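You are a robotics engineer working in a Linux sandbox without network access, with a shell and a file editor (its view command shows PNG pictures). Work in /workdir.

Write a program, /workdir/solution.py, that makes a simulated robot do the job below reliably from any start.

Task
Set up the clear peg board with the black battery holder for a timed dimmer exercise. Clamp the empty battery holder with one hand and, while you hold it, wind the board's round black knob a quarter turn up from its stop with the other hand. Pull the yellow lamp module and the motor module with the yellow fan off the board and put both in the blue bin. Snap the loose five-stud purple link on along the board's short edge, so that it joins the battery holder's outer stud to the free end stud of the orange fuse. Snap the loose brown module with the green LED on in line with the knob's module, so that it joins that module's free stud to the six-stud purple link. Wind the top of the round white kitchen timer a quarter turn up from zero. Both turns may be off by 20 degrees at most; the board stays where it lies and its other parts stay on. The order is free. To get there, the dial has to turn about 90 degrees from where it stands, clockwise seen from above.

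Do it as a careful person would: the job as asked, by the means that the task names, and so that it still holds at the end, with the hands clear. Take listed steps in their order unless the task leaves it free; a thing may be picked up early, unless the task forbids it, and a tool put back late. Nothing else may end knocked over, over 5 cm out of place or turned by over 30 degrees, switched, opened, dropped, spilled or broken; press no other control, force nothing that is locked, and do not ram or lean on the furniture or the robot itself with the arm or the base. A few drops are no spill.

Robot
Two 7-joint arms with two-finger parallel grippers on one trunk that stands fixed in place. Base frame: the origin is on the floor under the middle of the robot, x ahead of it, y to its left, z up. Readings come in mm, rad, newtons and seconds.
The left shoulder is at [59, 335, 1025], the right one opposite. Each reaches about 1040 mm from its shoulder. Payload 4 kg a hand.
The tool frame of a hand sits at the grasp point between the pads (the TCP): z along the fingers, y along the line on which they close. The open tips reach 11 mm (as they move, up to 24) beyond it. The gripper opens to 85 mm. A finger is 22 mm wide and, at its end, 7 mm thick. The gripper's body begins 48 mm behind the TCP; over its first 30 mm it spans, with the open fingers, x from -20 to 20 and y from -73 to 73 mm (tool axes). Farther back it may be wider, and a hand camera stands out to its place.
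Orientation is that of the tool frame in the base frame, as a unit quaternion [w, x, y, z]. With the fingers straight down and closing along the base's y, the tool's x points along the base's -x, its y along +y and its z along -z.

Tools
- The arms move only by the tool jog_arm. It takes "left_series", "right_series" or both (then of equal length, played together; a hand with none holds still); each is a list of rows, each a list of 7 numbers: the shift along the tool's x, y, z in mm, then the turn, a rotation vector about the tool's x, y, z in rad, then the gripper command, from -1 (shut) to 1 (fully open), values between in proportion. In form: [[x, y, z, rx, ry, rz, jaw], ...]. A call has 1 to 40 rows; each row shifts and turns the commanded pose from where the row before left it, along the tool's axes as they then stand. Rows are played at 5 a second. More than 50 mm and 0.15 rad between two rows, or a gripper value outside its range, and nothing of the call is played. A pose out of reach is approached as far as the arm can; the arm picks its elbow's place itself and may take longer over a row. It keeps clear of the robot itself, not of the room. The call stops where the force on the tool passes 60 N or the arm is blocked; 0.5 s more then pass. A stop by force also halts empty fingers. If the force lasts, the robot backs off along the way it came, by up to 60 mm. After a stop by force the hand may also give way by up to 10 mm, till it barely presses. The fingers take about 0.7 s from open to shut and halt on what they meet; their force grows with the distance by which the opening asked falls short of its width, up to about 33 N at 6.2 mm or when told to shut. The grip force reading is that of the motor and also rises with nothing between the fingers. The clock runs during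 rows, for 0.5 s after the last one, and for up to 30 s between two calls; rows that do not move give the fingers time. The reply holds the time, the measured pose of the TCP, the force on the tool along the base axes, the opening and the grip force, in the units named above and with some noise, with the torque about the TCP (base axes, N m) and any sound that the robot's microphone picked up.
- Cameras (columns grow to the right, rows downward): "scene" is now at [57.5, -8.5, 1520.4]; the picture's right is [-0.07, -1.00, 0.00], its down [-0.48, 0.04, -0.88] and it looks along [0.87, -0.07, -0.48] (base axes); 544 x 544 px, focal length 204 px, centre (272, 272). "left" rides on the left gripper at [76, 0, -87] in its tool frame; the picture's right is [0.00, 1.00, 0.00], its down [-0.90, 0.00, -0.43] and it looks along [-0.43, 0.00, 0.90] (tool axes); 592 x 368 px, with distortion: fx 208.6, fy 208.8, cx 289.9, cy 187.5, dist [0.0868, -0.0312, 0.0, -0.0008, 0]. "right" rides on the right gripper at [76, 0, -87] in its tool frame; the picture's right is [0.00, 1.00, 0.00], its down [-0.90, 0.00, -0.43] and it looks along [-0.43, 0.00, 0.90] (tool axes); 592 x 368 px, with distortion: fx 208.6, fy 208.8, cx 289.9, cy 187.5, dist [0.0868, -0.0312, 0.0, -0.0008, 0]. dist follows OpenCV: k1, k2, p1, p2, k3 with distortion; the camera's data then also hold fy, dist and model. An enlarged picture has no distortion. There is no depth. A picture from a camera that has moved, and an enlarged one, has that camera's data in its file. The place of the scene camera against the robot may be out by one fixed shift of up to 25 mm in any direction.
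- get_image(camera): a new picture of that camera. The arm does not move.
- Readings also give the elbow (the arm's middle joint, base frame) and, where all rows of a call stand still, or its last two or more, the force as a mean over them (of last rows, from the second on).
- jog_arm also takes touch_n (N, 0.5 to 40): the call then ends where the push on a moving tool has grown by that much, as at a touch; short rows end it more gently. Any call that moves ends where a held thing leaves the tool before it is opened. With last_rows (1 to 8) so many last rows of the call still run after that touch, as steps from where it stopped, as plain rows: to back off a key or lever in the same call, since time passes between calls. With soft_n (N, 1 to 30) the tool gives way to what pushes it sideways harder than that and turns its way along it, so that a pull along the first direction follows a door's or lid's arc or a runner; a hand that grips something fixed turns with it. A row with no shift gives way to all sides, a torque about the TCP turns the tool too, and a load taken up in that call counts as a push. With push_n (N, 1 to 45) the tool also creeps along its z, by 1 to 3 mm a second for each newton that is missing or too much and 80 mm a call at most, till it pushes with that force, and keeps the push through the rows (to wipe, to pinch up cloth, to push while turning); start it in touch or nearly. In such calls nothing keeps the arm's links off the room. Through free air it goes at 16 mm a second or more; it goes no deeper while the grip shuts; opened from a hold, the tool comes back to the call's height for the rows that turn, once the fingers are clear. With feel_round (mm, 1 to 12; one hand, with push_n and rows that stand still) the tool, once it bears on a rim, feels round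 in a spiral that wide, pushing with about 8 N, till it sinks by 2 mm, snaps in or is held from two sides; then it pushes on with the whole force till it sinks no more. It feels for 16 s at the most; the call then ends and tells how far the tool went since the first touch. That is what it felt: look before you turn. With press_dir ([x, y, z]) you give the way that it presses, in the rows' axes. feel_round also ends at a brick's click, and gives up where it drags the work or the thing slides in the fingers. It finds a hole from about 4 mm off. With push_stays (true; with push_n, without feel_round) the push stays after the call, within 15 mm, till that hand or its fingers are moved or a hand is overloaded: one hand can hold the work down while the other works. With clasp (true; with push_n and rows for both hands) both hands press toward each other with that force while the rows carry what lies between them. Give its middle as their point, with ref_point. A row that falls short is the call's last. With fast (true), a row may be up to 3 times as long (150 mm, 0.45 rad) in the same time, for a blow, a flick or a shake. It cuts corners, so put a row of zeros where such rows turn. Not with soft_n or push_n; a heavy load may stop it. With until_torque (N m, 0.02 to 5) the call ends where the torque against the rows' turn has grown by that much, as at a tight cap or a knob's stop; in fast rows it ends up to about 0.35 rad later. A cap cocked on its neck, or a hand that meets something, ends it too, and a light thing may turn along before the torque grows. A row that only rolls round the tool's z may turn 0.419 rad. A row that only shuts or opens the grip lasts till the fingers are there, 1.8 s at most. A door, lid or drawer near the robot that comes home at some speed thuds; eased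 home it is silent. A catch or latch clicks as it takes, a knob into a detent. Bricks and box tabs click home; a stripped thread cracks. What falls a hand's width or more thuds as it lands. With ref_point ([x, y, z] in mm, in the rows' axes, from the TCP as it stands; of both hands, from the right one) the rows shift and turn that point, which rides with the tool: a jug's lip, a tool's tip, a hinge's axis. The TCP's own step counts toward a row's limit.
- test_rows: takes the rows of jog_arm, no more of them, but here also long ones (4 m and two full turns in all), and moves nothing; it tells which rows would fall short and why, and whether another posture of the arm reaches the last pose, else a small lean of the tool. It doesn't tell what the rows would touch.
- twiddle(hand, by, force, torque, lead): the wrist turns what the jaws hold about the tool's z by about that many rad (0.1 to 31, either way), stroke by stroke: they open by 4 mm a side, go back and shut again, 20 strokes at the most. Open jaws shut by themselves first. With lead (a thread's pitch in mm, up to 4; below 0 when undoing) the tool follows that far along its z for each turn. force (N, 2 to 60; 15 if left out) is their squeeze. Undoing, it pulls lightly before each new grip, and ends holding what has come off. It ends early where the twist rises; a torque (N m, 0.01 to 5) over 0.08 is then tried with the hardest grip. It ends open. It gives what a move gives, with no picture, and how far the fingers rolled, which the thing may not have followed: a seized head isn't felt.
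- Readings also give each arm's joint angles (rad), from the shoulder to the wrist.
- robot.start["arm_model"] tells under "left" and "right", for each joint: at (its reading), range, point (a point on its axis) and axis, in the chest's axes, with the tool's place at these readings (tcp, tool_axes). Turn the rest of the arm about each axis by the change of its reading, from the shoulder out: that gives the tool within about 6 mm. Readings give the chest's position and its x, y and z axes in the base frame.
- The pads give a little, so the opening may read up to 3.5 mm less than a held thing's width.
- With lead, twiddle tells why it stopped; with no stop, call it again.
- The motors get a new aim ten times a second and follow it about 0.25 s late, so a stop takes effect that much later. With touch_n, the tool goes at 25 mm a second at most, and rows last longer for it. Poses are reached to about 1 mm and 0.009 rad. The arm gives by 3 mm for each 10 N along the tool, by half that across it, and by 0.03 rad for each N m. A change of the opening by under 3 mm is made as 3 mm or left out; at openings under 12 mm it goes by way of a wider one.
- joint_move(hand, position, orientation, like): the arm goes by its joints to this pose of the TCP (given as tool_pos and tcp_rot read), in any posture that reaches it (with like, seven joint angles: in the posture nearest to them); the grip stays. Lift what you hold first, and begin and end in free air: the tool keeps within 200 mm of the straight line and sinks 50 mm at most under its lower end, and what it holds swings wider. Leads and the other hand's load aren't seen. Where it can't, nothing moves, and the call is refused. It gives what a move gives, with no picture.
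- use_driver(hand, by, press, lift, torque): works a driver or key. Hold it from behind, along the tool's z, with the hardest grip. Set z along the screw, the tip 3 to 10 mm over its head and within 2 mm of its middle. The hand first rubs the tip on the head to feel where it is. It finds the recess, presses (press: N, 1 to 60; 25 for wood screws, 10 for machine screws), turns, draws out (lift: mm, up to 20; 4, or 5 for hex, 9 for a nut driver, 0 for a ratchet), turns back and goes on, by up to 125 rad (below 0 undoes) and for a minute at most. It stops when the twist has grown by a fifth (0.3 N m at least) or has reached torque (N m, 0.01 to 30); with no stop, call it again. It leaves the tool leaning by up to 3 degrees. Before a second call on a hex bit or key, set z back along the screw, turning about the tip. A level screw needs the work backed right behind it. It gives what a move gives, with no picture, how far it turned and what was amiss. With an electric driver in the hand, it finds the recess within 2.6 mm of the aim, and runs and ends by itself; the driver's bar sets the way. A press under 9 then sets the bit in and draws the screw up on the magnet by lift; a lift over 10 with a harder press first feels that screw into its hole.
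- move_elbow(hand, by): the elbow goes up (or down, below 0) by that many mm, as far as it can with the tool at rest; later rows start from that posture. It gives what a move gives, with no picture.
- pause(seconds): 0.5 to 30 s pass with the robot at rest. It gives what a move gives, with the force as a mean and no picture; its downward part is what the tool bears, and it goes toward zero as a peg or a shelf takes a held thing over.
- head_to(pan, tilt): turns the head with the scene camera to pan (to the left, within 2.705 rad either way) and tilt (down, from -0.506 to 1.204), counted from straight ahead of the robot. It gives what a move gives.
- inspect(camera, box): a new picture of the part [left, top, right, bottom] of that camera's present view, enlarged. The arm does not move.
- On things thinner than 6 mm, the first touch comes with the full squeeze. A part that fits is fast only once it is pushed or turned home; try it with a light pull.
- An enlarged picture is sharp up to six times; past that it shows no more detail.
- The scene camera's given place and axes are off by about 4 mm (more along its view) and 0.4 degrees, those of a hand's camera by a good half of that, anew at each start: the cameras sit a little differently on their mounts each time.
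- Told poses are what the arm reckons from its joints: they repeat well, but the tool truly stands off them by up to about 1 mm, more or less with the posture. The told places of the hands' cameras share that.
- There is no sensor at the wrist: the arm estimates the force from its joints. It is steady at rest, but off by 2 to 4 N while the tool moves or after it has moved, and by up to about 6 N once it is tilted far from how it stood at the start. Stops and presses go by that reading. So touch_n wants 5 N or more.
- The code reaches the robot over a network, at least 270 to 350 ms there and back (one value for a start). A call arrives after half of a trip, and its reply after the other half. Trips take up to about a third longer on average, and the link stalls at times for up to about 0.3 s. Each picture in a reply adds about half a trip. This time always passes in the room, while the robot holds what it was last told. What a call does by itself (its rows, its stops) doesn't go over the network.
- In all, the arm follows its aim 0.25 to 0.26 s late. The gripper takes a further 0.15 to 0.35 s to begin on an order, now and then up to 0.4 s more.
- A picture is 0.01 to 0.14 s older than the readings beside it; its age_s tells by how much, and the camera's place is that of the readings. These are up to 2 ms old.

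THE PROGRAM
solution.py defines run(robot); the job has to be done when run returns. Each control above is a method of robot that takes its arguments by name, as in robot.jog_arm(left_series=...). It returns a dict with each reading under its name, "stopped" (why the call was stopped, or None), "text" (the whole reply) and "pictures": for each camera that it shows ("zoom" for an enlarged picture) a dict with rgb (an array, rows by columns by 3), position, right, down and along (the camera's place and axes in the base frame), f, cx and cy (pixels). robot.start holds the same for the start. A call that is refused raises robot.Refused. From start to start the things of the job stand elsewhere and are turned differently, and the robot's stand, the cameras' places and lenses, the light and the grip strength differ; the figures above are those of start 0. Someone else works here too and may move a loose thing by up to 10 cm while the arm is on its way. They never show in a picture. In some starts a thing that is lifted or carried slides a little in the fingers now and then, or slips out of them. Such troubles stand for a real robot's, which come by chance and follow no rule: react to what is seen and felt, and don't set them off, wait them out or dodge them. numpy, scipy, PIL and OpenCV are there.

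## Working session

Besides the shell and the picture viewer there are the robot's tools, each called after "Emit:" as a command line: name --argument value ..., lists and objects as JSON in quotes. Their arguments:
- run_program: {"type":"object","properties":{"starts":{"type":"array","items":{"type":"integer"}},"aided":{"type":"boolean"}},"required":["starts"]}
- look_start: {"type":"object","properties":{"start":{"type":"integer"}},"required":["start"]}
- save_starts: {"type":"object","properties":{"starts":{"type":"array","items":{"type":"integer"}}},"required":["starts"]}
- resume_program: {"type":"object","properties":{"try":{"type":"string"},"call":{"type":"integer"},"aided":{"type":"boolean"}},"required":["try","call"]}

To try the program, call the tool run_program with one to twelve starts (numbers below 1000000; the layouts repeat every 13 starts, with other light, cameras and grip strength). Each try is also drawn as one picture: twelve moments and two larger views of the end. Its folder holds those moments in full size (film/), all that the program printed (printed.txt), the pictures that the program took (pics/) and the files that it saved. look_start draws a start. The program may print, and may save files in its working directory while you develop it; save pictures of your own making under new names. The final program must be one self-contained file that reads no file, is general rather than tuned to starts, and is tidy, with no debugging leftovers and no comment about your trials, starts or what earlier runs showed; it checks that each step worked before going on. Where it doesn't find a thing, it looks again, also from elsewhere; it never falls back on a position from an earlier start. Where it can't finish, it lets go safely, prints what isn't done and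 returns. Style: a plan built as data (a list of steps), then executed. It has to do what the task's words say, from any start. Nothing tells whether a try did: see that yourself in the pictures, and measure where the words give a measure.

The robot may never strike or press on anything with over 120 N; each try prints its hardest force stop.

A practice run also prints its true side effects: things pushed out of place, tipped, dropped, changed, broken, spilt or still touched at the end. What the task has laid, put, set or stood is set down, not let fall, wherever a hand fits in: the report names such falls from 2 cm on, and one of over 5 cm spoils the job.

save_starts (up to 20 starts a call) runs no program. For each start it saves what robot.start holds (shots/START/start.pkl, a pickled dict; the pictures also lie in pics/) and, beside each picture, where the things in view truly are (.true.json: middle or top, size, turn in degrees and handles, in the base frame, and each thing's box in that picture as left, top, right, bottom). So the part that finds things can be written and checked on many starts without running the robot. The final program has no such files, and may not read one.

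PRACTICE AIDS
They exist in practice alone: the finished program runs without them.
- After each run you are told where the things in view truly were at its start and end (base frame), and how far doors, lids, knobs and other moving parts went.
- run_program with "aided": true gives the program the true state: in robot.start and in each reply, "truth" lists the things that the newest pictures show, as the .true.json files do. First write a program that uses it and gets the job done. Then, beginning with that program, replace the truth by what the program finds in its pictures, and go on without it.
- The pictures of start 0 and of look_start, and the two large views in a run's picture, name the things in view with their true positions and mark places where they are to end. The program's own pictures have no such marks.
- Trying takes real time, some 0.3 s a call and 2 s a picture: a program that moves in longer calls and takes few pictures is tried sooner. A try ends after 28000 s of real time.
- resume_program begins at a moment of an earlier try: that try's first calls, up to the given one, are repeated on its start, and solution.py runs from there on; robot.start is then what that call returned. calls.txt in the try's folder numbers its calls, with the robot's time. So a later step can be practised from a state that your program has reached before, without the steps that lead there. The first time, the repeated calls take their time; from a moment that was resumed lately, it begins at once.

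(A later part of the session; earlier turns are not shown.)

Emit:
run_program --starts '[4004,4005,4006,4007,4008,4009,4010,4011,4012,4013,4015,4016]' --aided true

```text
start 4004: the program ran to its end; ended at 1137 s after 550 calls; force stops 0; side effects: rail a tipped; rail a on the floor; lamp module was let fall 3 cm into its place; picture: runs/071_start4004/film.png
truly, at the start (base frame, mm): battery holder middle [688.0, 168.0, 915.0], turned -90.0 degrees; dimmer knob middle [583.0, 28.0, 924.0], turned to 0.0 degrees (shut 0.0, open 270.0); lamp module middle [639.0, 84.0, 928.0], turned -90.0 degrees; spares bin middle [911.0, 25.0, 962.0], turned -141.0 degrees; fan motor middle [639.0, -28.0, 929.0], turned -90.0 degrees; practice board middle [639.0, 70.0, 904.0], turned -90.0 degrees; dial middle [775.0, -258.0, 948.0], turned to 0.0 degrees (shut 0.0, open 355.0); green led module middle [539.0, -150.0, 906.0], turned 0.0 degrees; fuse module middle [555.0, 168.0, 910.0], turned -90.0 degrees; medium link middle [555.0, 112.0, 917.0], turned -90.0 degrees; medium link middle [555.0, 0.0, 917.0], turned -90.0 degrees; lamp switch module middle [583.0, 84.0, 910.0], turned -90.0 degrees; push key module middle [583.0, -28.0, 911.0], turned -90.0 degrees; battery middle [595.0, -278.0, 911.0], turned 0.0 degrees; fan middle [639.0, -28.0, 950.0], turned to -0.0 degrees (shut 0.0, open 360.0); dimmer module middle [583.0, 28.0, 911.0], turned -90.0 degrees
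truly, at the end (base frame, mm): battery holder middle [688.0, 167.0, 915.0], turned -90.0 degrees; dimmer knob middle [584.0, 27.0, 924.0], turned to 98.4 degrees (shut 0.0, open 270.0); lamp module middle [867.0, 80.0, 920.0], turned -144.0 degrees; spares bin middle [911.0, 25.0, 962.0], turned -141.0 degrees; practice board middle [640.0, 69.0, 904.0], turned -90.0 degrees; dial middle [775.0, -256.0, 948.0], turned to 92.2 degrees (shut 0.0, open 355.0); battery middle [589.0, -392.0, 911.0], turned -4.0 degrees; magnifying glass middle [548.0, 680.0, 909.0], turned -80.0 degrees; battery middle [605.0, -354.0, 911.0], turned 2.0 degrees; battery tray middle [597.0, -335.0, 910.0], turned 0.0 degrees; battery middle [604.0, -316.0, 911.0], turned 2.0 degrees; microfibre cloth middle [604.0, -616.0, 903.0], its own corners [[433.0, -452.0, 903.0], [442.0, -776.0, 904.0], [765.0, -773.0, 903.0], [756.0, -450.0, 905.0]], 100% lying open; battery middle [595.0, -278.0, 911.0], turned 0.0 degrees
truly, parts that move: dimmer knob turns from 0 (shut) to 270 (open) degrees: 0 at the start, 0 to 98.4 on the way, 98.4 at the end; dial turns from 0 (shut) to 355 (open) degrees: 0 at the start, 0 to 93.5 on the way, 92.2 at the end; fan turns from 0 (shut) to 360 (open) degrees: -0 at the start, -73.2 to -0 on the way, -73.2 at the end; lamp switch slides from 0 (shut) to 6 (open) mm: 0 at the start, 0 to 0 on the way, 0 at the end; fan key slides from 0 (shut) to 3 (open) mm: -0 at the start, -0 to -0 on the way, -0 at the end; front bay spring slides from 0 (shut) to 3 (open) mm: -0 at the start, -0 to -0 on the way, -0 at the end; back bay spring slides from 0 (shut) to 3 (open) mm: -0 at the start, -0 to -0 on the way, -0 at the end; left side bench drawer slides from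 0 (shut) to 415 (open) mm: 0 at the start, 0 to 0 on the way, 0 at the end
151 the lamp module slipped out of the fingers
302 the fan module slipped out of the fingers
510 the five-stud link slipped out of the fingers
658 the five-stud link is nowhere to be seen
724 the five-stud link is nowhere to be seen
793 the five-stud link is nowhere to be seen
859 the five-stud link is nowhere to be seen
892 the LED module slipped out of the fingers
1136 Not done: snap on the five-stud link
sounds P@145 P@289 thudthud@601 S@1055

start 4005: the program ran to its end; ended at 1607 s after 683 calls; force stops 0; side effects: green led tipped; picture: runs/071_start4005/film.png
truly, at the start (base frame, mm): battery holder middle [669.0, 200.0, 915.0], turned -90.0 degrees; dimmer knob middle [564.0, 60.0, 924.0], turned to 0.0 degrees (shut 0.0, open 270.0); lamp module middle [620.0, 116.0, 928.0], turned -90.0 degrees; spares bin middle [907.0, 59.0, 962.0], turned -150.0 degrees; fan motor middle [620.0, 4.0, 929.0], turned -90.0 degrees; practice board middle [620.0, 102.0, 904.0], turned -90.0 degrees; dial middle [748.0, -242.0, 948.0], turned to 0.0 degrees (shut 0.0, open 355.0); green led module middle [520.0, -118.0, 906.0], turned 0.0 degrees; medium link middle [536.0, 144.0, 917.0], turned -90.0 degrees; fuse module middle [536.0, 200.0, 910.0], turned -90.0 degrees; battery middle [576.0, -246.0, 911.0], turned 0.0 degrees; lamp switch module middle [564.0, 116.0, 910.0], turned -90.0 degrees; medium link middle [536.0, 32.0, 917.0], turned -90.0 degrees; push key module middle [564.0, 4.0, 911.0], turned -90.0 degrees; dimmer module middle [564.0, 60.0, 911.0], turned -90.0 degrees; battery middle [585.0, -284.0, 911.0], turned 2.0 degrees
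truly, at the end (base frame, mm): battery holder middle [669.0, 201.0, 915.0], turned -90.0 degrees; dimmer knob middle [564.0, 62.0, 924.0], turned to 96.2 degrees (shut 0.0, open 270.0); lamp module middle [884.0, 120.0, 921.0], turned 48.0 degrees; spares bin middle [907.0, 59.0, 962.0], turned -149.0 degrees; practice board middle [621.0, 103.0, 904.0], turned -90.0 degrees; dial middle [750.0, -242.0, 948.0], turned to 91.2 degrees (shut 0.0, open 355.0); magnifying glass middle [498.0, 580.0, 909.0], turned -80.0 degrees; battery middle [570.0, -360.0, 911.0], turned -4.0 degrees; battery middle [586.0, -322.0, 911.0], turned 2.0 degrees; battery tray middle [578.0, -303.0, 910.0], turned 0.0 degrees; battery middle [585.0, -284.0, 911.0], turned 2.0 degrees; battery middle [576.0, -246.0, 911.0], turned 0.0 degrees; fuse module middle [537.0, 202.0, 910.0], turned -90.0 degrees; microfibre cloth middle [554.0, -716.0, 903.0], its own corners [[383.0, -552.0, 903.0], [392.0, -876.0, 904.0], [715.0, -873.0, 903.0], [706.0, -550.0, 905.0]], 100% lying open
truly, parts that move: dimmer knob turns from 0 (shut) to 270 (open) degrees: 0 at the start, 0 to 96.2 on the way, 96.2 at the end; dial turns from 0 (shut) to 355 (open) degrees: 0 at the start, 0 to 92.3 on the way, 91.2 at the end; fan turns from 0 (shut) to 360 (open) degrees: -0 at the start, -0.1 to 50.3 on the way, 50.3 at the end; lamp switch slides from 0 (shut) to 6 (open) mm: 0 at the start, 0 to 0 on the way, 0 at the end; fan key slides from 0 (shut) to 3 (open) mm: -0 at the start, -0 to -0 on the way, -0 at the end; front bay spring slides from 0 (shut) to 3 (open) mm: -0 at the start, -0 to -0 on the way, -0 at the end; back bay spring slides from 0 (shut) to 3 (open) mm: -0 at the start, -0 to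 -0 on the way, -0 at the end; left side bench drawer slides from 0 (shut) to 415 (open) mm: 0 at the start, 0 to 0 on the way, 0 at the end
159 the lamp module slipped out of the fingers
301 the fan module slipped out of the fingers
494 the five-stud link slipped out of the fingers
663 the LED module slipped out of the fingers
736 the LED module slipped out of the fingers
811 the LED module slipped out of the fingers
1178 the LED module is nowhere to be seen
1524 the LED module is nowhere to be seen
1607 Not done: snap on the LED module
sounds P@145 P@286 thud@298 S@637

start 4006: the program ran to its end; ended at 658 s after 287 calls; force stops 0; side effects: green led tipped; green led is still touched; lamp module was let fall 2 cm into its place; picture: runs/071_start4006/film.png
truly, at the start (base frame, mm): battery holder middle [636.0, -31.0, 915.0], turned -168.0 degrees; dimmer knob middle [477.0, 41.0, 924.0], turned to 0.0 degrees (shut 0.0, open 270.0); lamp module middle [544.0, -2.0, 928.0], turned -168.0 degrees; spares bin middle [864.0, -118.0, 962.0], turned 72.0 degrees; fan motor middle [434.0, -26.0, 929.0], turned -168.0 degrees; practice board middle [530.0, -5.0, 904.0], turned -168.0 degrees; dial middle [573.0, -218.0, 948.0], turned to 0.0 degrees (shut 0.0, open 355.0); fan middle [434.0, -26.0, 950.0], turned to -0.0 degrees (shut 0.0, open 360.0); fan key middle [422.0, 29.0, 920.0], slid to -0.0 (shut 0.0, open 3.0); medium link middle [444.0, 62.0, 917.0], turned -168.0 degrees; push key module middle [422.0, 29.0, 911.0], turned -168.0 degrees; dimmer module middle [477.0, 41.0, 911.0], turned -168.0 degrees; green led module middle [478.0, -200.0, 906.0], turned 0.0 degrees; lamp switch module middle [532.0, 53.0, 910.0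], turned -168.0 degrees; medium link middle [553.0, 86.0, 917.0], turned -168.0 degrees; six-stud link middle [509.0, -38.0, 910.0], turned -168.0 degrees
truly, at the end (base frame, mm): battery holder middle [636.0, -32.0, 915.0], turned -168.0 degrees; dimmer knob middle [477.0, 41.0, 924.0], turned to 89.8 degrees (shut 0.0, open 270.0); lamp module middle [857.0, -97.0, 921.0], turned 114.0 degrees; spares bin middle [864.0, -118.0, 962.0], turned 72.0 degrees; fan motor middle [895.0, -133.0, 932.0], turned -70.0 degrees; practice board middle [530.0, -5.0, 904.0], turned -168.0 degrees; dial middle [573.0, -218.0, 948.0], turned to 0.0 degrees (shut 0.0, open 355.0); green led module middle [391.0, 139.0, 1047.0], turned -79.0 degrees; medium link middle [444.0, 62.0, 917.0], turned -168.0 degrees; fan key middle [423.0, 29.0, 920.0], slid to -0.0 (shut 0.0, open 3.0); push key module middle [423.0, 29.0, 911.0], turned -168.0 degrees; dimmer module middle [477.0, 41.0, 911.0], turned -168.0 degrees; lamp switch module middle [532.0, 53.0, 910.0], turned -168.0 degrees; medium link middle [554.0, 86.0, 917.0], turned -168.0 degrees; six-stud link middle [509.0, -38.0, 910.0], turned -168.0 degrees; fuse module middle [608.0, 98.0, 910.0], turned -168.0 degrees
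truly, parts that move: dimmer knob turns from 0 (shut) to 270 (open) degrees: 0 at the start, 0 to 89.8 on the way, 89.8 at the end; dial turns from 0 (shut) to 355 (open) degrees: 0 at the start, 0 to 0 on the way, 0 at the end; fan turns from 0 (shut) to 360 (open) degrees: -0 at the start, -19.4 to 5 on the way, -17.2 at the end; fan key slides from 0 (shut) to 3 (open) mm: -0 at the start, -0 to -0 on the way, -0 at the end; lamp switch slides from 0 (shut) to 6 (open) mm: 0 at the start, 0 to 0 on the way, 0 at the end; front bay spring slides from 0 (shut) to 3 (open) mm: -0 at the start, -0 to -0 on the way, -0 at the end; back bay spring slides from 0 (shut) to 3 (open) mm: -0 at the start, -0 to -0 on the way, -0 at the end; left side bench drawer slides from 0 (shut) to 415 (open) mm: 0 at the start, 0 to 0 on the way, 0 at the end
147 the lamp module slipped out of the fingers
291 the fan module slipped out of the fingers
544 the LED module slipped out of the fingers
613 the left arm fell short
619 the left arm fell short
620 the left arm fell short
622 the left arm fell short
623 the left arm fell short
624 the left arm fell short
626 the left arm fell short
627 the left arm fell short
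628 the left arm fell short
633 the left arm fell short
634 the left arm fell short
636 the left arm fell short
637 the left arm fell short
638 the left arm fell short
640 the left arm fell short
641 the left arm fell short
642 the left arm fell short
644 the left arm fell short
645 the left arm fell short
646 the left arm fell short
648 the left arm fell short
649 the left arm fell short
650 the left arm fell short
652 the left arm fell short
653 the left arm fell short
654 the left arm fell short
655 the left arm fell short
657 the left arm fell short
658 the left arm fell short
658 Not done: snap on the LED module; wind the timer; take the hands clear
sounds P@140 P@283 S@516

start 4007: the program ran to its end; ended at 865 s after 384 calls; force stops 0; side effects: lamp module was let fall 2 cm into its place; fan motor was let fall 4 cm into its place; picture: runs/071_start4007/film.png
truly, at the start (base frame, mm): battery holder middle [430.0, -23.0, 915.0], turned 102.0 degrees; dimmer knob middle [503.0, 136.0, 924.0], turned to 0.0 degrees (shut 0.0, open 270.0); lamp module middle [460.0, 69.0, 928.0], turned 102.0 degrees; spares bin middle [860.0, -49.0, 962.0], turned -66.0 degrees; fan motor middle [436.0, 179.0, 929.0], turned 102.0 degrees; practice board middle [457.0, 83.0, 904.0], turned 102.0 degrees; dial middle [685.0, -288.0, 948.0], turned to 0.0 degrees (shut 0.0, open 355.0); fan middle [436.0, 179.0, 950.0], turned to -0.0 degrees (shut 0.0, open 360.0); six-stud link middle [424.0, 105.0, 910.0], turned 102.0 degrees; fan key middle [491.0, 191.0, 920.0], slid to -0.0 (shut 0.0, open 3.0); push key module middle [491.0, 191.0, 911.0], turned 102.0 degrees; dimmer module middle [503.0, 136.0, 911.0], turned 102.0 degrees; medium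 link middle [524.0, 169.0, 917.0], turned 102.0 degrees; lamp switch module middle [515.0, 81.0, 910.0], turned 102.0 degrees; medium link middle [548.0, 60.0, 917.0], turned 102.0 degrees; green led module middle [504.0, -200.0, 906.0], turned 0.0 degrees
truly, at the end (base frame, mm): battery holder middle [431.0, -22.0, 915.0], turned 102.0 degrees; dimmer knob middle [503.0, 137.0, 924.0], turned to 91.9 degrees (shut 0.0, open 270.0); lamp module middle [803.0, -76.0, 921.0], turned 109.0 degrees; spares bin middle [860.0, -49.0, 962.0], turned -66.0 degrees; fan motor middle [811.0, -110.0, 921.0], turned 86.0 degrees; practice board middle [458.0, 84.0, 904.0], turned 102.0 degrees; dial middle [685.0, -287.0, 948.0], turned to 91.4 degrees (shut 0.0, open 355.0); magnifying glass middle [448.0, 630.0, 909.0], turned -80.0 degrees; battery middle [554.0, -442.0, 911.0], turned -4.0 degrees; battery middle [570.0, -404.0, 911.0], turned 2.0 degrees; battery tray middle [562.0, -385.0, 910.0], turned 0.0 degrees; battery middle [569.0, -366.0, 911.0], turned 2.0 degrees; microfibre cloth middle [504.0, -666.0, 903.0], its own corners [[333.0, -502.0, 903.0], [342.0, -826.0, 904.0], [665.0, -823.0, 903.0], [656.0, -500.0, 905.0]], 100% lying open; battery middle [560.0, -328.0, 911.0], turned 0.0 degrees; fan key middle [492.0, 192.0, 920.0], slid to -0.0 (shut 0.0, open 3.0); push key module middle [492.0, 192.0, 911.0], turned 102.0 degrees
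truly, parts that move: dimmer knob turns from 0 (shut) to 270 (open) degrees: 0 at the start, 0 to 91.9 on the way, 91.9 at the end; dial turns from 0 (shut) to 355 (open) degrees: 0 at the start, 0 to 92.5 on the way, 91.4 at the end; fan turns from 0 (shut) to 360 (open) degrees: -0 at the start, -160.2 to -0 on the way, -160.2 at the end; fan key slides from 0 (shut) to 3 (open) mm: -0 at the start, -0 to -0 on the way, -0 at the end; front bay spring slides from 0 (shut) to 3 (open) mm: -0 at the start, -0 to -0 on the way, -0 at the end; lamp switch slides from 0 (shut) to 6 (open) mm: 0 at the start, 0 to 0 on the way, 0 at the end; back bay spring slides from 0 (shut) to 3 (open) mm: -0 at the start, -0 to -0 on the way, -0 at the end; left side bench drawer slides from 0 (shut) to 415 (open) mm: 0 at the start, 0 to 0 on the way, 0 at the end
154 the lamp module slipped out of the fingers
313 the fan module slipped out of the fingers
523 the five-stud link slipped out of the fingers
693 the LED module slipped out of the fingers
865 All steps are done.
sounds P@144 P@301 S@663 S@772

start 4008: the program ran to its end; ended at 699 s after 307 calls; force stops 0; side effects: lamp module was let fall 3 cm into its place; picture: runs/071_start4008/film.png
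truly, at the start (base frame, mm): battery holder middle [429.0, 131.0, 915.0], turned -44.0 degrees; dimmer knob middle [459.0, -42.0, 924.0], turned to 0.0 degrees (shut 0.0, open 270.0); lamp module middle [457.0, 38.0, 928.0], turned -43.0 degrees; spares bin middle [870.0, -93.0, 962.0], turned -160.0 degrees; fan motor middle [538.0, -39.0, 929.0], turned -43.0 degrees; practice board middle [467.0, 28.0, 904.0], turned -43.0 degrees; dial middle [747.0, -395.0, 948.0], turned to 0.0 degrees (shut 0.0, open 355.0); fuse module middle [338.0, 35.0, 910.0], turned -43.0 degrees; medium link middle [379.0, -4.0, 917.0], turned -43.0 degrees; medium link middle [460.0, -81.0, 917.0], turned -43.0 degrees; lamp switch module middle [418.0, -3.0, 910.0], turned -43.0 degrees; fan key middle [500.0, -80.0, 920.0], slid to -0.0 (shut 0.0, open 3.0); dimmer module middle [459.0, -42.0, 911.0], turned -43.0 degrees; fan middle [538.0, -39.0, 950.0], turned to -0.0 degrees (shut 0.0, open 360.0); push key module middle [500.0, -80.0, 911.0], turned -43.0 degrees; six-stud link middle [507.0, 29.0, 910.0], turned -43.0 degrees
truly, at the end (base frame, mm): battery holder middle [429.0, 130.0, 915.0], turned -43.0 degrees; dimmer knob middle [460.0, -42.0, 924.0], turned to 97.0 degrees (shut 0.0, open 270.0); lamp module middle [842.0, -48.0, 920.0], turned -55.0 degrees; spares bin middle [870.0, -93.0, 962.0], turned -160.0 degrees; fan motor middle [871.0, -73.0, 939.0], turned 111.0 degrees; practice board middle [468.0, 28.0, 904.0], turned -43.0 degrees; dial middle [748.0, -395.0, 948.0], turned to 93.8 degrees (shut 0.0, open 355.0); magnifying glass middle [448.0, 580.0, 909.0], turned -80.0 degrees; battery middle [581.0, -492.0, 911.0], turned -4.0 degrees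; battery middle [597.0, -454.0, 911.0], turned 2.0 degrees; battery tray middle [589.0, -435.0, 910.0], turned 0.0 degrees; battery middle [596.0, -416.0, 911.0], turned 2.0 degrees; battery middle [587.0, -378.0, 911.0], turned 0.0 degrees; microfibre cloth middle [504.0, -716.0, 903.0], its own corners [[333.0, -552.0, 903.0], [342.0, -876.0, 904.0], [665.0, -873.0, 903.0], [656.0, -550.0, 905.0]], 100% lying open
truly, parts that move: dimmer knob turns from 0 (shut) to 270 (open) degrees: 0 at the start, 0 to 97 on the way, 97 at the end; dial turns from 0 (shut) to 355 (open) degrees: 0 at the start, 0 to 94.9 on the way, 93.8 at the end; fan key slides from 0 (shut) to 3 (open) mm: -0 at the start, -0 to -0 on the way, -0 at the end; fan turns from 0 (shut) to 360 (open) degrees: -0 at the start, -0.1 to 4.4 on the way, 4.4 at the end; front bay spring slides from 0 (shut) to 3 (open) mm: -0 at the start, -0 to -0 on the way, -0 at the end; lamp switch slides from 0 (shut) to 6 (open) mm: 0 at the start, 0 to 0 on the way, 0 at the end; back bay spring slides from 0 (shut) to 3 (open) mm: -0 at the start, -0 to -0 on the way, -0 at the end; left side bench drawer slides from 0 (shut) to 415 (open) mm: 0 at the start, 0 to 0 on the way, 0 at the end
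154 the lamp module slipped out of the fingers
298 the fan module slipped out of the fingers
486 the five-stud link slipped out of the fingers
698 All steps are done.
sounds P@144 P@288 S@561 S@615

start 4009: the program ran to its end; ended at 927 s after 440 calls; force stops 0; side effects: lamp was dropped, not set down; lamp module was let fall 13 cm into its place; picture: runs/071_start4009/film.png
truly, at the start (base frame, mm): battery holder middle [404.0, 57.0, 915.0], turned 78.0 degrees; dimmer knob middle [536.0, 172.0, 924.0], turned to 0.0 degrees (shut 0.0, open 270.0); lamp module middle [469.0, 129.0, 928.0], turned 78.0 degrees; spares bin middle [817.0, 171.0, 962.0], turned 70.0 degrees; fan motor middle [493.0, 239.0, 929.0], turned 78.0 degrees; practice board middle [472.0, 143.0, 904.0], turned 78.0 degrees; dial middle [856.0, -119.0, 948.0], turned to 0.0 degrees (shut 0.0, open 355.0); fan middle [493.0, 239.0, 950.0], turned to -0.0 degrees (shut 0.0, open 360.0); six-stud link middle [451.0, 176.0, 910.0], turned 78.0 degrees; green led module middle [513.0, -200.0, 906.0], turned 0.0 degrees; fuse module middle [533.0, 29.0, 910.0], turned 78.0 degrees; medium link middle [545.0, 84.0, 917.0], turned 78.0 degrees; fan key middle [547.0, 227.0, 920.0], slid to -0.0 (shut 0.0, open 3.0); dimmer module middle [536.0, 172.0, 911.0], turned 78.0 degrees; lamp switch module middle [524.0, 117.0, 910.0], turned 78.0 degrees; push key module middle [547.0, 227.0, 911.0], turned 78.0 degrees
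truly, at the end (base frame, mm): battery holder middle [404.0, 56.0, 915.0], turned 78.0 degrees; dimmer knob middle [536.0, 171.0, 924.0], turned to 97.0 degrees (shut 0.0, open 270.0); lamp module middle [556.0, 208.0, 919.0], turned 8.0 degrees; spares bin middle [817.0, 171.0, 962.0], turned 70.0 degrees; fan motor middle [817.0, 188.0, 918.0], turned 115.0 degrees; practice board middle [472.0, 141.0, 904.0], turned 78.0 degrees; dial middle [856.0, -119.0, 948.0], turned to 88.4 degrees (shut 0.0, open 355.0); magnifying glass middle [448.0, 630.0, 909.0], turned -80.0 degrees; battery middle [563.0, -442.0, 911.0], turned -4.0 degrees; battery middle [579.0, -404.0, 911.0], turned 2.0 degrees; battery tray middle [571.0, -385.0, 910.0], turned 0.0 degrees; microfibre cloth middle [504.0, -666.0, 903.0], its own corners [[333.0, -502.0, 903.0], [342.0, -826.0, 904.0], [665.0, -823.0, 903.0], [656.0, -500.0, 905.0]], 100% lying open; battery middle [578.0, -366.0, 911.0], turned 2.0 degrees; battery middle [569.0, -328.0, 911.0], turned 0.0 degrees; six-stud link middle [450.0, 174.0, 910.0], turned 78.0 degrees; green led module middle [481.0, 182.0, 918.0], turned -103.0 degrees
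truly, parts that move: dimmer knob turns from 0 (shut) to 270 (open) degrees: 0 at the start, 0 to 97 on the way, 97 at the end; dial turns from 0 (shut) to 355 (open) degrees: 0 at the start, 0 to 89.8 on the way, 88.4 at the end; fan turns from 0 (shut) to 360 (open) degrees: -0 at the start, -0 to 99.9 on the way, 91.4 at the end; fan key slides from 0 (shut) to 3 (open) mm: -0 at the start, -0 to -0 on the way, -0 at the end; lamp switch slides from 0 (shut) to 6 (open) mm: 0 at the start, 0 to 0 on the way, 0 at the end; front bay spring slides from 0 (shut) to 3 (open) mm: -0 at the start, -0 to -0 on the way, -0 at the end; back bay spring slides from 0 (shut) to 3 (open) mm: -0 at the start, -0 to -0 on the way, -0 at the end; right side bench drawer slides from 0 (shut) to 415 (open) mm: 0 at the start, 0 to 0 on the way, 0 at the end
154 the lamp module slipped out of the fingers
422 the fan module slipped out of the fingers
591 the five-stud link slipped out of the fingers
767 the LED module slipped out of the fingers
927 All steps are done.
sounds P@139 thud@151 P@412 S@741 S@846

start 4010: the program ran to its end; ended at 845 s after 378 calls; force stops 0; side effects: lamp module was let fall 4 cm into its place; picture: runs/071_start4010/film.png
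truly, at the start (base frame, mm): battery holder middle [706.0, 118.0, 915.0], turned -90.0 degrees; dimmer knob middle [601.0, -22.0, 924.0], turned to 0.0 degrees (shut 0.0, open 270.0); lamp module middle [657.0, 34.0, 928.0], turned -90.0 degrees; spares bin middle [894.0, -32.0, 962.0], turned -169.0 degrees; fan motor middle [657.0, -78.0, 929.0], turned -90.0 degrees; practice board middle [657.0, 20.0, 904.0], turned -90.0 degrees; dial middle [851.0, -308.0, 948.0], turned to 0.0 degrees (shut 0.0, open 355.0); magnifying glass middle [498.0, 630.0, 909.0], turned -80.0 degrees; green led module middle [557.0, -200.0, 906.0], turned 0.0 degrees; medium link middle [573.0, -50.0, 917.0], turned -90.0 degrees; fan key middle [601.0, -78.0, 920.0], slid to -0.0 (shut 0.0, open 3.0); push key module middle [601.0, -78.0, 911.0], turned -90.0 degrees; fan middle [657.0, -78.0, 950.0], turned to -0.0 degrees (shut 0.0, open 360.0); dimmer module middle [601.0, -22.0, 911.0], turned -90.0 degrees; battery middle [613.0, -328.0, 911.0], turned 0.0 degrees
truly, at the end (base frame, mm): battery holder middle [706.0, 114.0, 915.0], turned -90.0 degrees; dimmer knob middle [602.0, -26.0, 924.0], turned to 93.2 degrees (shut 0.0, open 270.0); lamp module middle [907.0, 54.0, 921.0], turned 80.0 degrees; spares bin middle [894.0, -32.0, 962.0], turned -169.0 degrees; fan motor middle [906.0, 31.0, 922.0], turned 139.0 degrees; practice board middle [657.0, 16.0, 904.0], turned -90.0 degrees; dial middle [851.0, -308.0, 948.0], turned to 92.0 degrees (shut 0.0, open 355.0); magnifying glass middle [498.0, 630.0, 909.0], turned -80.0 degrees; battery middle [607.0, -442.0, 911.0], turned -4.0 degrees; microfibre cloth middle [554.0, -666.0, 903.0], its own corners [[383.0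, -502.0, 903.0], [392.0, -826.0, 904.0], [715.0, -823.0, 903.0], [706.0, -500.0, 905.0]], 100% lying open; battery middle [623.0, -404.0, 911.0], turned 2.0 degrees; battery tray middle [615.0, -385.0, 910.0], turned 0.0 degrees; battery middle [622.0, -366.0, 911.0], turned 2.0 degrees; battery middle [613.0, -328.0, 911.0], turned 0.0 degrees
truly, parts that move: dimmer knob turns from 0 (shut) to 270 (open) degrees: 0 at the start, 0 to 93.2 on the way, 93.2 at the end; dial turns from 0 (shut) to 355 (open) degrees: 0 at the start, 0 to 93.5 on the way, 92 at the end; fan key slides from 0 (shut) to 3 (open) mm: -0 at the start, -0 to -0 on the way, -0 at the end; fan turns from 0 (shut) to 360 (open) degrees: -0 at the start, -31.8 to 3.8 on the way, -31.8 at the end; lamp switch slides from 0 (shut) to 6 (open) mm: 0 at the start, 0 to 0 on the way, 0 at the end; front bay spring slides from 0 (shut) to 3 (open) mm: -0 at the start, -0 to -0 on the way, -0 at the end; back bay spring slides from 0 (shut) to 3 (open) mm: -0 at the start, -0 to -0 on the way, -0 at the end; left side bench drawer slides from 0 (shut) to 415 (open) mm: 0 at the start, 0 to 0 on the way, 0 at the end
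158 the lamp module slipped out of the fingers
315 the fan module slipped out of the fingers
520 the five-stud link slipped out of the fingers
685 the LED module slipped out of the fingers
845 All steps are done.
sounds P@146 P@309 S@659 S@766

start 4011: the program ran to its end; ended at 1037 s after 466 calls; force stops 0; side effects: none; picture: runs/071_start4011/film.png
truly, at the start (base frame, mm): battery holder middle [555.0, 1.0, 915.0], turned 177.0 degrees; dimmer knob middle [419.0, 112.0, 924.0], turned to 0.0 degrees (shut 0.0, open 270.0); lamp module middle [473.0, 53.0, 928.0], turned 178.0 degrees; spares bin middle [781.0, -115.0, 962.0], turned 176.0 degrees; fan motor middle [361.0, 58.0, 929.0], turned 178.0 degrees; practice board middle [459.0, 54.0, 904.0], turned 178.0 degrees; dial middle [599.0, -367.0, 948.0], turned to 0.0 degrees (shut 0.0, open 355.0); fan middle [361.0, 58.0, 950.0], turned to -0.0 degrees (shut 0.0, open 360.0); fan key middle [364.0, 114.0, 920.0], slid to -0.0 (shut 0.0, open 3.0); medium link middle [393.0, 141.0, 917.0], turned 178.0 degrees; push key module middle [364.0, 114.0, 911.0], turned 178.0 degrees; green led module middle [402.0, -150.0, 906.0], turned 0.0 degrees; dimmer module middle [419.0, 112.0, 911.0], turned 178.0 degrees; lamp switch module middle [475.0, 109.0, 910.0], turned 178.0 degrees; medium link middle [505.0, 136.0, 917.0], turned 178.0 degrees; battery middle [458.0, -278.0, 911.0], turned 0.0 degrees
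truly, at the end (base frame, mm): battery holder middle [552.0, 0.0, 915.0], turned 177.0 degrees; dimmer knob middle [418.0, 111.0, 924.0], turned to 91.5 degrees (shut 0.0, open 270.0); lamp module middle [801.0, -122.0, 920.0], turned 111.0 degrees; spares bin middle [781.0, -115.0, 962.0], turned 176.0 degrees; fan motor middle [803.0, -88.0, 921.0], turned 90.0 degrees; practice board middle [457.0, 53.0, 904.0], turned 177.0 degrees; dial middle [599.0, -366.0, 948.0], turned to 93.9 degrees (shut 0.0, open 355.0); battery middle [452.0, -392.0, 911.0], turned -4.0 degrees; battery middle [468.0, -354.0, 911.0], turned 2.0 degrees; battery tray middle [460.0, -335.0, 910.0], turned 0.0 degrees; battery middle [467.0, -316.0, 911.0], turned 2.0 degrees; magnifying glass middle [448.0, 680.0, 909.0], turned -80.0 degrees; battery middle [458.0, -278.0, 911.0], turned 0.0 degrees; microfibre cloth middle [504.0, -616.0, 903.0], its own corners [[333.0, -452.0, 903.0], [342.0, -776.0, 904.0], [665.0, -773.0, 903.0], [656.0, -450.0, 905.0]], 100% lying open; kitchen timer middle [599.0, -366.0, 917.0], turned -70.0 degrees; medium link middle [391.0, 141.0, 917.0], turned 177.0 degrees
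truly, parts that move: dimmer knob turns from 0 (shut) to 270 (open) degrees: 0 at the start, 0 to 91.5 on the way, 91.5 at the end; dial turns from 0 (shut) to 355 (open) degrees: 0 at the start, 0 to 94.9 on the way, 93.9 at the end; fan turns from 0 (shut) to 360 (open) degrees: -0 at the start, -0 to 0.5 on the way, 0.5 at the end; fan key slides from 0 (shut) to 3 (open) mm: -0 at the start, -0 to -0 on the way, -0 at the end; lamp switch slides from 0 (shut) to 6 (open) mm: 0 at the start, 0 to 0 on the way, 0 at the end; front bay spring slides from 0 (shut) to 3 (open) mm: -0 at the start, -0 to -0 on the way, -0 at the end; back bay spring slides from 0 (shut) to 3 (open) mm: -0 at the start, -0 to -0 on the way, -0 at the end; right side bench drawer slides from 0 (shut) to 415 (open) mm: 0 at the start, 0 to 0 on the way, 0 at the end
147 the lamp module slipped out of the fingers
288 the fan module slipped out of the fingers
441 the knob stands at 66 degrees
533 the battery holder has come loose
672 the five-stud link slipped out of the fingers
779 the LED module slipped out of the fingers
1037 All steps are done.
sounds P@139 P@277 PP@422 S@473 S@488 P@520 S@584 S@752 S@952

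start 4012: the program ran to its end; ended at 859 s after 378 calls; force stops 0; side effects: lamp module was let fall 3 cm into its place; picture: runs/071_start4012/film.png
truly, at the start (base frame, mm): battery holder middle [573.0, 273.0, 915.0], turned -93.0 degrees; dimmer knob middle [462.0, 138.0, 924.0], turned to 0.0 degrees (shut 0.0, open 270.0); lamp module middle [521.0, 191.0, 928.0], turned -93.0 degrees; spares bin middle [911.0, 1.0, 962.0], turned -67.0 degrees; fan motor middle [515.0, 79.0, 929.0], turned -93.0 degrees; practice board middle [520.0, 177.0, 904.0], turned -93.0 degrees; dial middle [644.0, -70.0, 948.0], turned to 0.0 degrees (shut 0.0, open 355.0); medium link middle [438.0, 223.0, 917.0], turned -93.0 degrees; fan middle [515.0, 79.0, 950.0], turned to -0.0 degrees (shut 0.0, open 360.0); medium link middle [433.0, 111.0, 917.0], turned -93.0 degrees; fuse module middle [441.0, 279.0, 910.0], turned -93.0 degrees; lamp switch module middle [465.0, 194.0, 910.0], turned -93.0 degrees; fan key middle [459.0, 82.0, 920.0], slid to -0.0 (shut 0.0, open 3.0); green led module middle [520.0, -92.0, 906.0], turned 0.0 degrees; dimmer module middle [462.0, 138.0, 911.0], turned -93.0 degrees; push key module middle [459.0, 82.0, 911.0], turned -93.0 degrees
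truly, at the end (base frame, mm): battery holder middle [574.0, 271.0, 915.0], turned -93.0 degrees; dimmer knob middle [463.0, 136.0, 924.0], turned to 83.3 degrees (shut 0.0, open 270.0); lamp module middle [860.0, -37.0, 920.0], turned -91.0 degrees; spares bin middle [911.0, 1.0, 962.0], turned -67.0 degrees; fan motor middle [853.0, -20.0, 942.0], turned 116.0 degrees; practice board middle [521.0, 175.0, 904.0], turned -93.0 degrees; dial middle [643.0, -75.0, 948.0], turned to 91.5 degrees (shut 0.0, open 355.0); fuse module middle [442.0, 277.0, 910.0], turned -93.0 degrees; magnifying glass middle [498.0, 630.0, 909.0], turned -80.0 degrees; five-stud link middle [499.0, 302.0, 917.0], turned 87.0 degrees; medium link middle [439.0, 221.0, 917.0], turned -93.0 degrees; battery middle [570.0, -334.0, 911.0], turned -4.0 degrees; lamp switch module middle [466.0, 191.0, 910.0], turned -93.0 degrees; microfibre cloth middle [554.0, -666.0, 903.0], its own corners [[383.0, -502.0, 903.0], [392.0, -826.0, 904.0], [715.0, -823.0, 903.0], [706.0, -500.0, 905.0]], 100% lying open; battery middle [586.0, -296.0, 911.0], turned 2.0 degrees; battery tray middle [578.0, -277.0, 910.0], turned 0.0 degrees
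truly, parts that move: dimmer knob turns from 0 (shut) to 270 (open) degrees: 0 at the start, 0 to 83.3 on the way, 83.3 at the end; dial turns from 0 (shut) to 355 (open) degrees: 0 at the start, 0 to 92.8 on the way, 91.5 at the end; fan turns from 0 (shut) to 360 (open) degrees: -0 at the start, -0.2 to 0.3 on the way, 0.2 at the end; fan key slides from 0 (shut) to 3 (open) mm: -0 at the start, -0 to -0 on the way, -0 at the end; lamp switch slides from 0 (shut) to 6 (open) mm: 0 at the start, 0 to 0 on the way, 0 at the end; back bay spring slides from 0 (shut) to 3 (open) mm: -0 at the start, -0 to -0 on the way, -0 at the end; front bay spring slides from 0 (shut) to 3 (open) mm: -0 at the start, -0 to -0 on the way, -0 at the end; left side bench drawer slides from 0 (shut) to 415 (open) mm: 0 at the start, 0 to 0 on the way, 0 at the end
158 the lamp module slipped out of the fingers
308 the fan module slipped out of the fingers
520 the five-stud link slipped out of the fingers
678 the LED module slipped out of the fingers
858 All steps are done.
sounds P@150 P@299 S@657 S@768

start 4013: the program ran to its end; ended at 900 s after 403 calls; force stops 0; side effects: lamp module was let fall 3 cm into its place; picture: runs/071_start4013/film.png
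truly, at the start (base frame, mm): battery holder middle [580.0, 251.0, 915.0], turned -90.0 degrees; dimmer knob middle [476.0, 111.0, 924.0], turned to 0.0 degrees (shut 0.0, open 270.0); lamp module middle [532.0, 167.0, 928.0], turned -90.0 degrees; spares bin middle [829.0, -56.0, 962.0], turned 31.0 degrees; fan motor middle [533.0, 55.0, 929.0], turned -90.0 degrees; practice board middle [532.0, 153.0, 904.0], turned -90.0 degrees; dial middle [613.0, -91.0, 948.0], turned to 0.0 degrees (shut 0.0, open 355.0); medium link middle [448.0, 195.0, 917.0], turned -90.0 degrees; fuse module middle [447.0, 251.0, 910.0], turned -90.0 degrees; green led module middle [520.0, -100.0, 906.0], turned 0.0 degrees; lamp switch module middle [476.0, 167.0, 910.0], turned -90.0 degrees; medium link middle [448.0, 83.0, 917.0], turned -90.0 degrees; fan middle [533.0, 55.0, 950.0], turned to -0.0 degrees (shut 0.0, open 360.0); fan key middle [477.0, 55.0, 920.0], slid to -0.0 (shut 0.0, open 3.0); dimmer module middle [476.0, 111.0, 911.0], turned -90.0 degrees; push key module middle [477.0, 55.0, 911.0], turned -90.0 degrees
truly, at the end (base frame, mm): battery holder middle [582.0, 251.0, 915.0], turned -90.0 degrees; dimmer knob middle [478.0, 111.0, 924.0], turned to 90.6 degrees (shut 0.0, open 270.0); lamp module middle [805.0, -28.0, 924.0], turned -146.0 degrees; spares bin middle [829.0, -56.0, 962.0], turned 31.0 degrees; fan motor middle [864.0, -31.0, 918.0], turned -164.0 degrees; practice board middle [534.0, 153.0, 904.0], turned -90.0 degrees; dial middle [616.0, -92.0, 948.0], turned to 89.5 degrees (shut 0.0, open 355.0); magnifying glass middle [498.0, 630.0, 909.0], turned -80.0 degrees; fuse module middle [449.0, 251.0, 910.0], turned -90.0 degrees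; five-stud link middle [505.0, 279.0, 917.0], turned -90.0 degrees; battery middle [570.0, -342.0, 911.0], turned -4.0 degrees; medium link middle [450.0, 195.0, 917.0], turned -90.0 degrees; microfibre cloth middle [554.0, -666.0, 903.0], its own corners [[383.0, -502.0, 903.0], [392.0, -826.0, 904.0], [715.0, -823.0, 903.0], [706.0, -500.0, 905.0]], 100% lying open; battery middle [586.0, -304.0, 911.0], turned 2.0 degrees; battery tray middle [578.0, -285.0, 910.0], turned 0.0 degrees; lamp switch module middle [478.0, 167.0, 910.0], turned -90.0 degrees
truly, parts that move: dimmer knob turns from 0 (shut) to 270 (open) degrees: 0 at the start, 0 to 90.6 on the way, 90.6 at the end; dial turns from 0 (shut) to 355 (open) degrees: 0 at the start, 0 to 90.7 on the way, 89.5 at the end; fan turns from 0 (shut) to 360 (open) degrees: -0 at the start, -28.6 to 2.7 on the way, -28.6 at the end; fan key slides from 0 (shut) to 3 (open) mm: -0 at the start, -0 to -0 on the way, -0 at the end; lamp switch slides from 0 (shut) to 6 (open) mm: 0 at the start, 0 to 0 on the way, 0 at the end; back bay spring slides from 0 (shut) to 3 (open) mm: -0 at the start, -0 to -0 on the way, -0 at the end; front bay spring slides from 0 (shut) to 3 (open) mm: -0 at the start, -0 to -0 on the way, -0 at the end; left side bench drawer slides from 0 (shut) to 415 (open) mm: 0 at the start, 0 to 0 on the way, 0 at the end
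154 the lamp module slipped out of the fingers
302 the fan module slipped out of the fingers
531 the five-stud link slipped out of the fingers
703 the LED module slipped out of the fingers
900 All steps are done.
sounds P@144 P@292 P@446 S@508 S@677 S@798

start 4015: the program ran to its end; ended at 1104 s after 539 calls; force stops 0; side effects: green led tipped; lamp module was let fall 4 cm into its place; picture: runs/071_start4015/film.png
truly, at the start (base frame, mm): battery holder middle [590.0, 168.0, 915.0], turned -90.0 degrees; dimmer knob middle [485.0, 28.0, 924.0], turned to 0.0 degrees (shut 0.0, open 270.0); lamp module middle [541.0, 84.0, 928.0], turned -90.0 degrees; spares bin middle [766.0, 292.0, 962.0], turned 6.0 degrees; fan motor middle [541.0, -28.0, 929.0], turned -90.0 degrees; practice board middle [541.0, 70.0, 904.0], turned -90.0 degrees; dial middle [764.0, -139.0, 948.0], turned to 0.0 degrees (shut 0.0, open 355.0); green led module middle [441.0, -150.0, 906.0], turned 0.0 degrees; fan key middle [485.0, -28.0, 920.0], slid to -0.0 (shut 0.0, open 3.0); fan middle [541.0, -28.0, 950.0], turned to -0.0 degrees (shut 0.0, open 360.0); medium link middle [457.0, 0.0, 917.0], turned -90.0 degrees; fuse module middle [457.0, 168.0, 910.0], turned -90.0 degrees; medium link middle [457.0, 112.0, 917.0], turned -90.0 degrees; push key module middle [485.0, -28.0, 911.0], turned -90.0 degrees; dimmer module middle [485.0, 28.0, 911.0], turned -90.0 degrees; lamp switch module middle [485.0, 84.0, 910.0], turned -90.0 degrees
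truly, at the end (base frame, mm): battery holder middle [592.0, 194.0, 915.0], turned -89.0 degrees; dimmer knob middle [489.0, 53.0, 924.0], turned to 91.8 degrees (shut 0.0, open 270.0); lamp module middle [597.0, 133.0, 913.0], turned 83.0 degrees; spares bin middle [766.0, 292.0, 962.0], turned 6.0 degrees; fan motor middle [784.0, 307.0, 921.0], turned -88.0 degrees; practice board middle [545.0, 95.0, 904.0], turned -89.0 degrees; dial middle [764.0, -140.0, 948.0], turned to 91.3 degrees (shut 0.0, open 355.0); battery middle [491.0, -392.0, 911.0], turned -4.0 degrees; battery middle [507.0, -354.0, 911.0], turned 2.0 degrees; magnifying glass middle [448.0, 680.0, 909.0], turned -80.0 degrees; battery tray middle [499.0, -335.0, 910.0], turned 0.0 degrees; battery middle [506.0, -316.0, 911.0], turned 2.0 degrees; microfibre cloth middle [504.0, -616.0, 903.0], its own corners [[333.0, -452.0, 903.0], [342.0, -776.0, 904.0], [665.0, -773.0, 903.0], [656.0, -450.0, 905.0]], 100% lying open; battery middle [497.0, -278.0, 911.0], turned 0.0 degrees; fuse module middle [460.0, 193.0, 910.0], turned -89.0 degrees; five-stud link middle [516.0, 221.0, 917.0], turned 91.0 degrees
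truly, parts that move: dimmer knob turns from 0 (shut) to 270 (open) degrees: 0 at the start, 0 to 91.8 on the way, 91.8 at the end; dial turns from 0 (shut) to 355 (open) degrees: 0 at the start, 0 to 92.6 on the way, 91.3 at the end; fan key slides from 0 (shut) to 3 (open) mm: -0 at the start, -0 to -0 on the way, -0 at the end; fan turns from 0 (shut) to 360 (open) degrees: -0 at the start, -0.5 to 4.1 on the way, 4.1 at the end; lamp switch slides from 0 (shut) to 6 (open) mm: 0 at the start, 0 to 0 on the way, 0 at the end; front bay spring slides from 0 (shut) to 3 (open) mm: -0 at the start, -0 to -0 on the way, -0 at the end; left side bench drawer slides from 0 (shut) to 415 (open) mm: 0 at the start, 0 to 0 on the way, 0 at the end; back bay spring slides from 0 (shut) to 3 (open) mm: -0 at the start, -0 to -0 on the way, -0 at the end
150 the lamp module slipped out of the fingers
199 the left hand met something on its way in
246 the left hand met something on its way in
307 the left hand met something on its way in
426 the left hand met something on its way in
465 the fan module slipped out of the fingers
535 the fan module slipped out of the fingers
708 the five-stud link slipped out of the fingers
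808 the LED module slipped out of the fingers
874 the LED module slipped out of the fingers
937 the fingers did not close on the LED module
975 no hand can get at the LED module
1018 no hand can get at the LED module
1104 Not done: put the lamp module in the blue bin; snap on the LED module
sounds P@139 P@460 S@784

start 4016: the program ran to its end; ended at 924 s after 397 calls; force stops 0; side effects: none; picture: runs/071_start4016/film.png
truly, at the start (base frame, mm): battery holder middle [605.0, 118.0, 915.0], turned -90.0 degrees; dimmer knob middle [500.0, -22.0, 924.0], turned to 0.0 degrees (shut 0.0, open 270.0); lamp module middle [556.0, 34.0, 928.0], turned -90.0 degrees; spares bin middle [904.0, 152.0, 962.0], turned -39.0 degrees; fan motor middle [556.0, -78.0, 929.0], turned -90.0 degrees; practice board middle [556.0, 20.0, 904.0], turned -90.0 degrees; dial middle [712.0, -218.0, 948.0], turned to 0.0 degrees (shut 0.0, open 355.0); green led module middle [456.0, -200.0, 906.0], turned 0.0 degrees; fuse module middle [472.0, 118.0, 910.0], turned -90.0 degrees; medium link middle [472.0, -50.0, 917.0], turned -90.0 degrees; fan key middle [500.0, -78.0, 920.0], slid to -0.0 (shut 0.0, open 3.0); medium link middle [472.0, 62.0, 917.0], turned -90.0 degrees; fan middle [556.0, -78.0, 950.0], turned to -0.0 degrees (shut 0.0, open 360.0); push key module middle [500.0, -78.0, 911.0], turned -90.0 degrees; dimmer module middle [500.0, -22.0, 911.0], turned -90.0 degrees; lamp switch module middle [500.0, 34.0, 910.0], turned -90.0 degrees
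truly, at the end (base frame, mm): battery holder middle [606.0, 116.0, 915.0], turned -90.0 degrees; dimmer knob middle [500.0, -23.0, 924.0], turned to 94.7 degrees (shut 0.0, open 270.0); lamp module middle [874.0, 95.0, 920.0], turned -54.0 degrees; spares bin middle [903.0, 152.0, 962.0], turned -39.0 degrees; fan motor middle [913.0, 135.0, 918.0], turned 83.0 degrees; practice board middle [556.0, 18.0, 904.0], turned -90.0 degrees; dial middle [714.0, -218.0, 948.0], turned to 91.5 degrees (shut 0.0, open 355.0); battery middle [506.0, -442.0, 911.0], turned -4.0 degrees; battery middle [522.0, -404.0, 911.0], turned 2.0 degrees; battery tray middle [514.0, -385.0, 910.0], turned 0.0 degrees; battery middle [521.0, -366.0, 911.0], turned 2.0 degrees; magnifying glass middle [498.0, 630.0, 909.0], turned -80.0 degrees; battery middle [512.0, -328.0, 911.0], turned 0.0 degrees; microfibre cloth middle [554.0, -666.0, 903.0], its own corners [[383.0, -502.0, 903.0], [392.0, -826.0, 904.0], [715.0, -823.0, 903.0], [706.0, -500.0, 905.0]], 100% lying open
truly, parts that move: dimmer knob turns from 0 (shut) to 270 (open) degrees: 0 at the start, 0 to 94.7 on the way, 94.7 at the end; dial turns from 0 (shut) to 355 (open) degrees: 0 at the start, 0 to 92.9 on the way, 91.5 at the end; fan key slides from 0 (shut) to 3 (open) mm: -0 at the start, -0 to -0 on the way, -0 at the end; fan turns from 0 (shut) to 360 (open) degrees: -0 at the start, -28.6 to -0 on the way, -28.6 at the end; lamp switch slides from 0 (shut) to 6 (open) mm: 0 at the start, 0 to 0 on the way, 0 at the end; front bay spring slides from 0 (shut) to 3 (open) mm: -0 at the start, -0 to -0 on the way, -0 at the end; back bay spring slides from 0 (shut) to 3 (open) mm: -0 at the start, -0 to -0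 on the way, -0 at the end; left side bench drawer slides from 0 (shut) to 415 (open) mm: 0 at the start, 0 to 0 on the way, 0 at the end
159 the lamp module slipped out of the fingers
320 the fan module slipped out of the fingers
516 the five-stud link slipped out of the fingers
689 the LED module slipped out of the fingers
924 All steps are done.
sounds P@150 P@309 S@664 S@843
```

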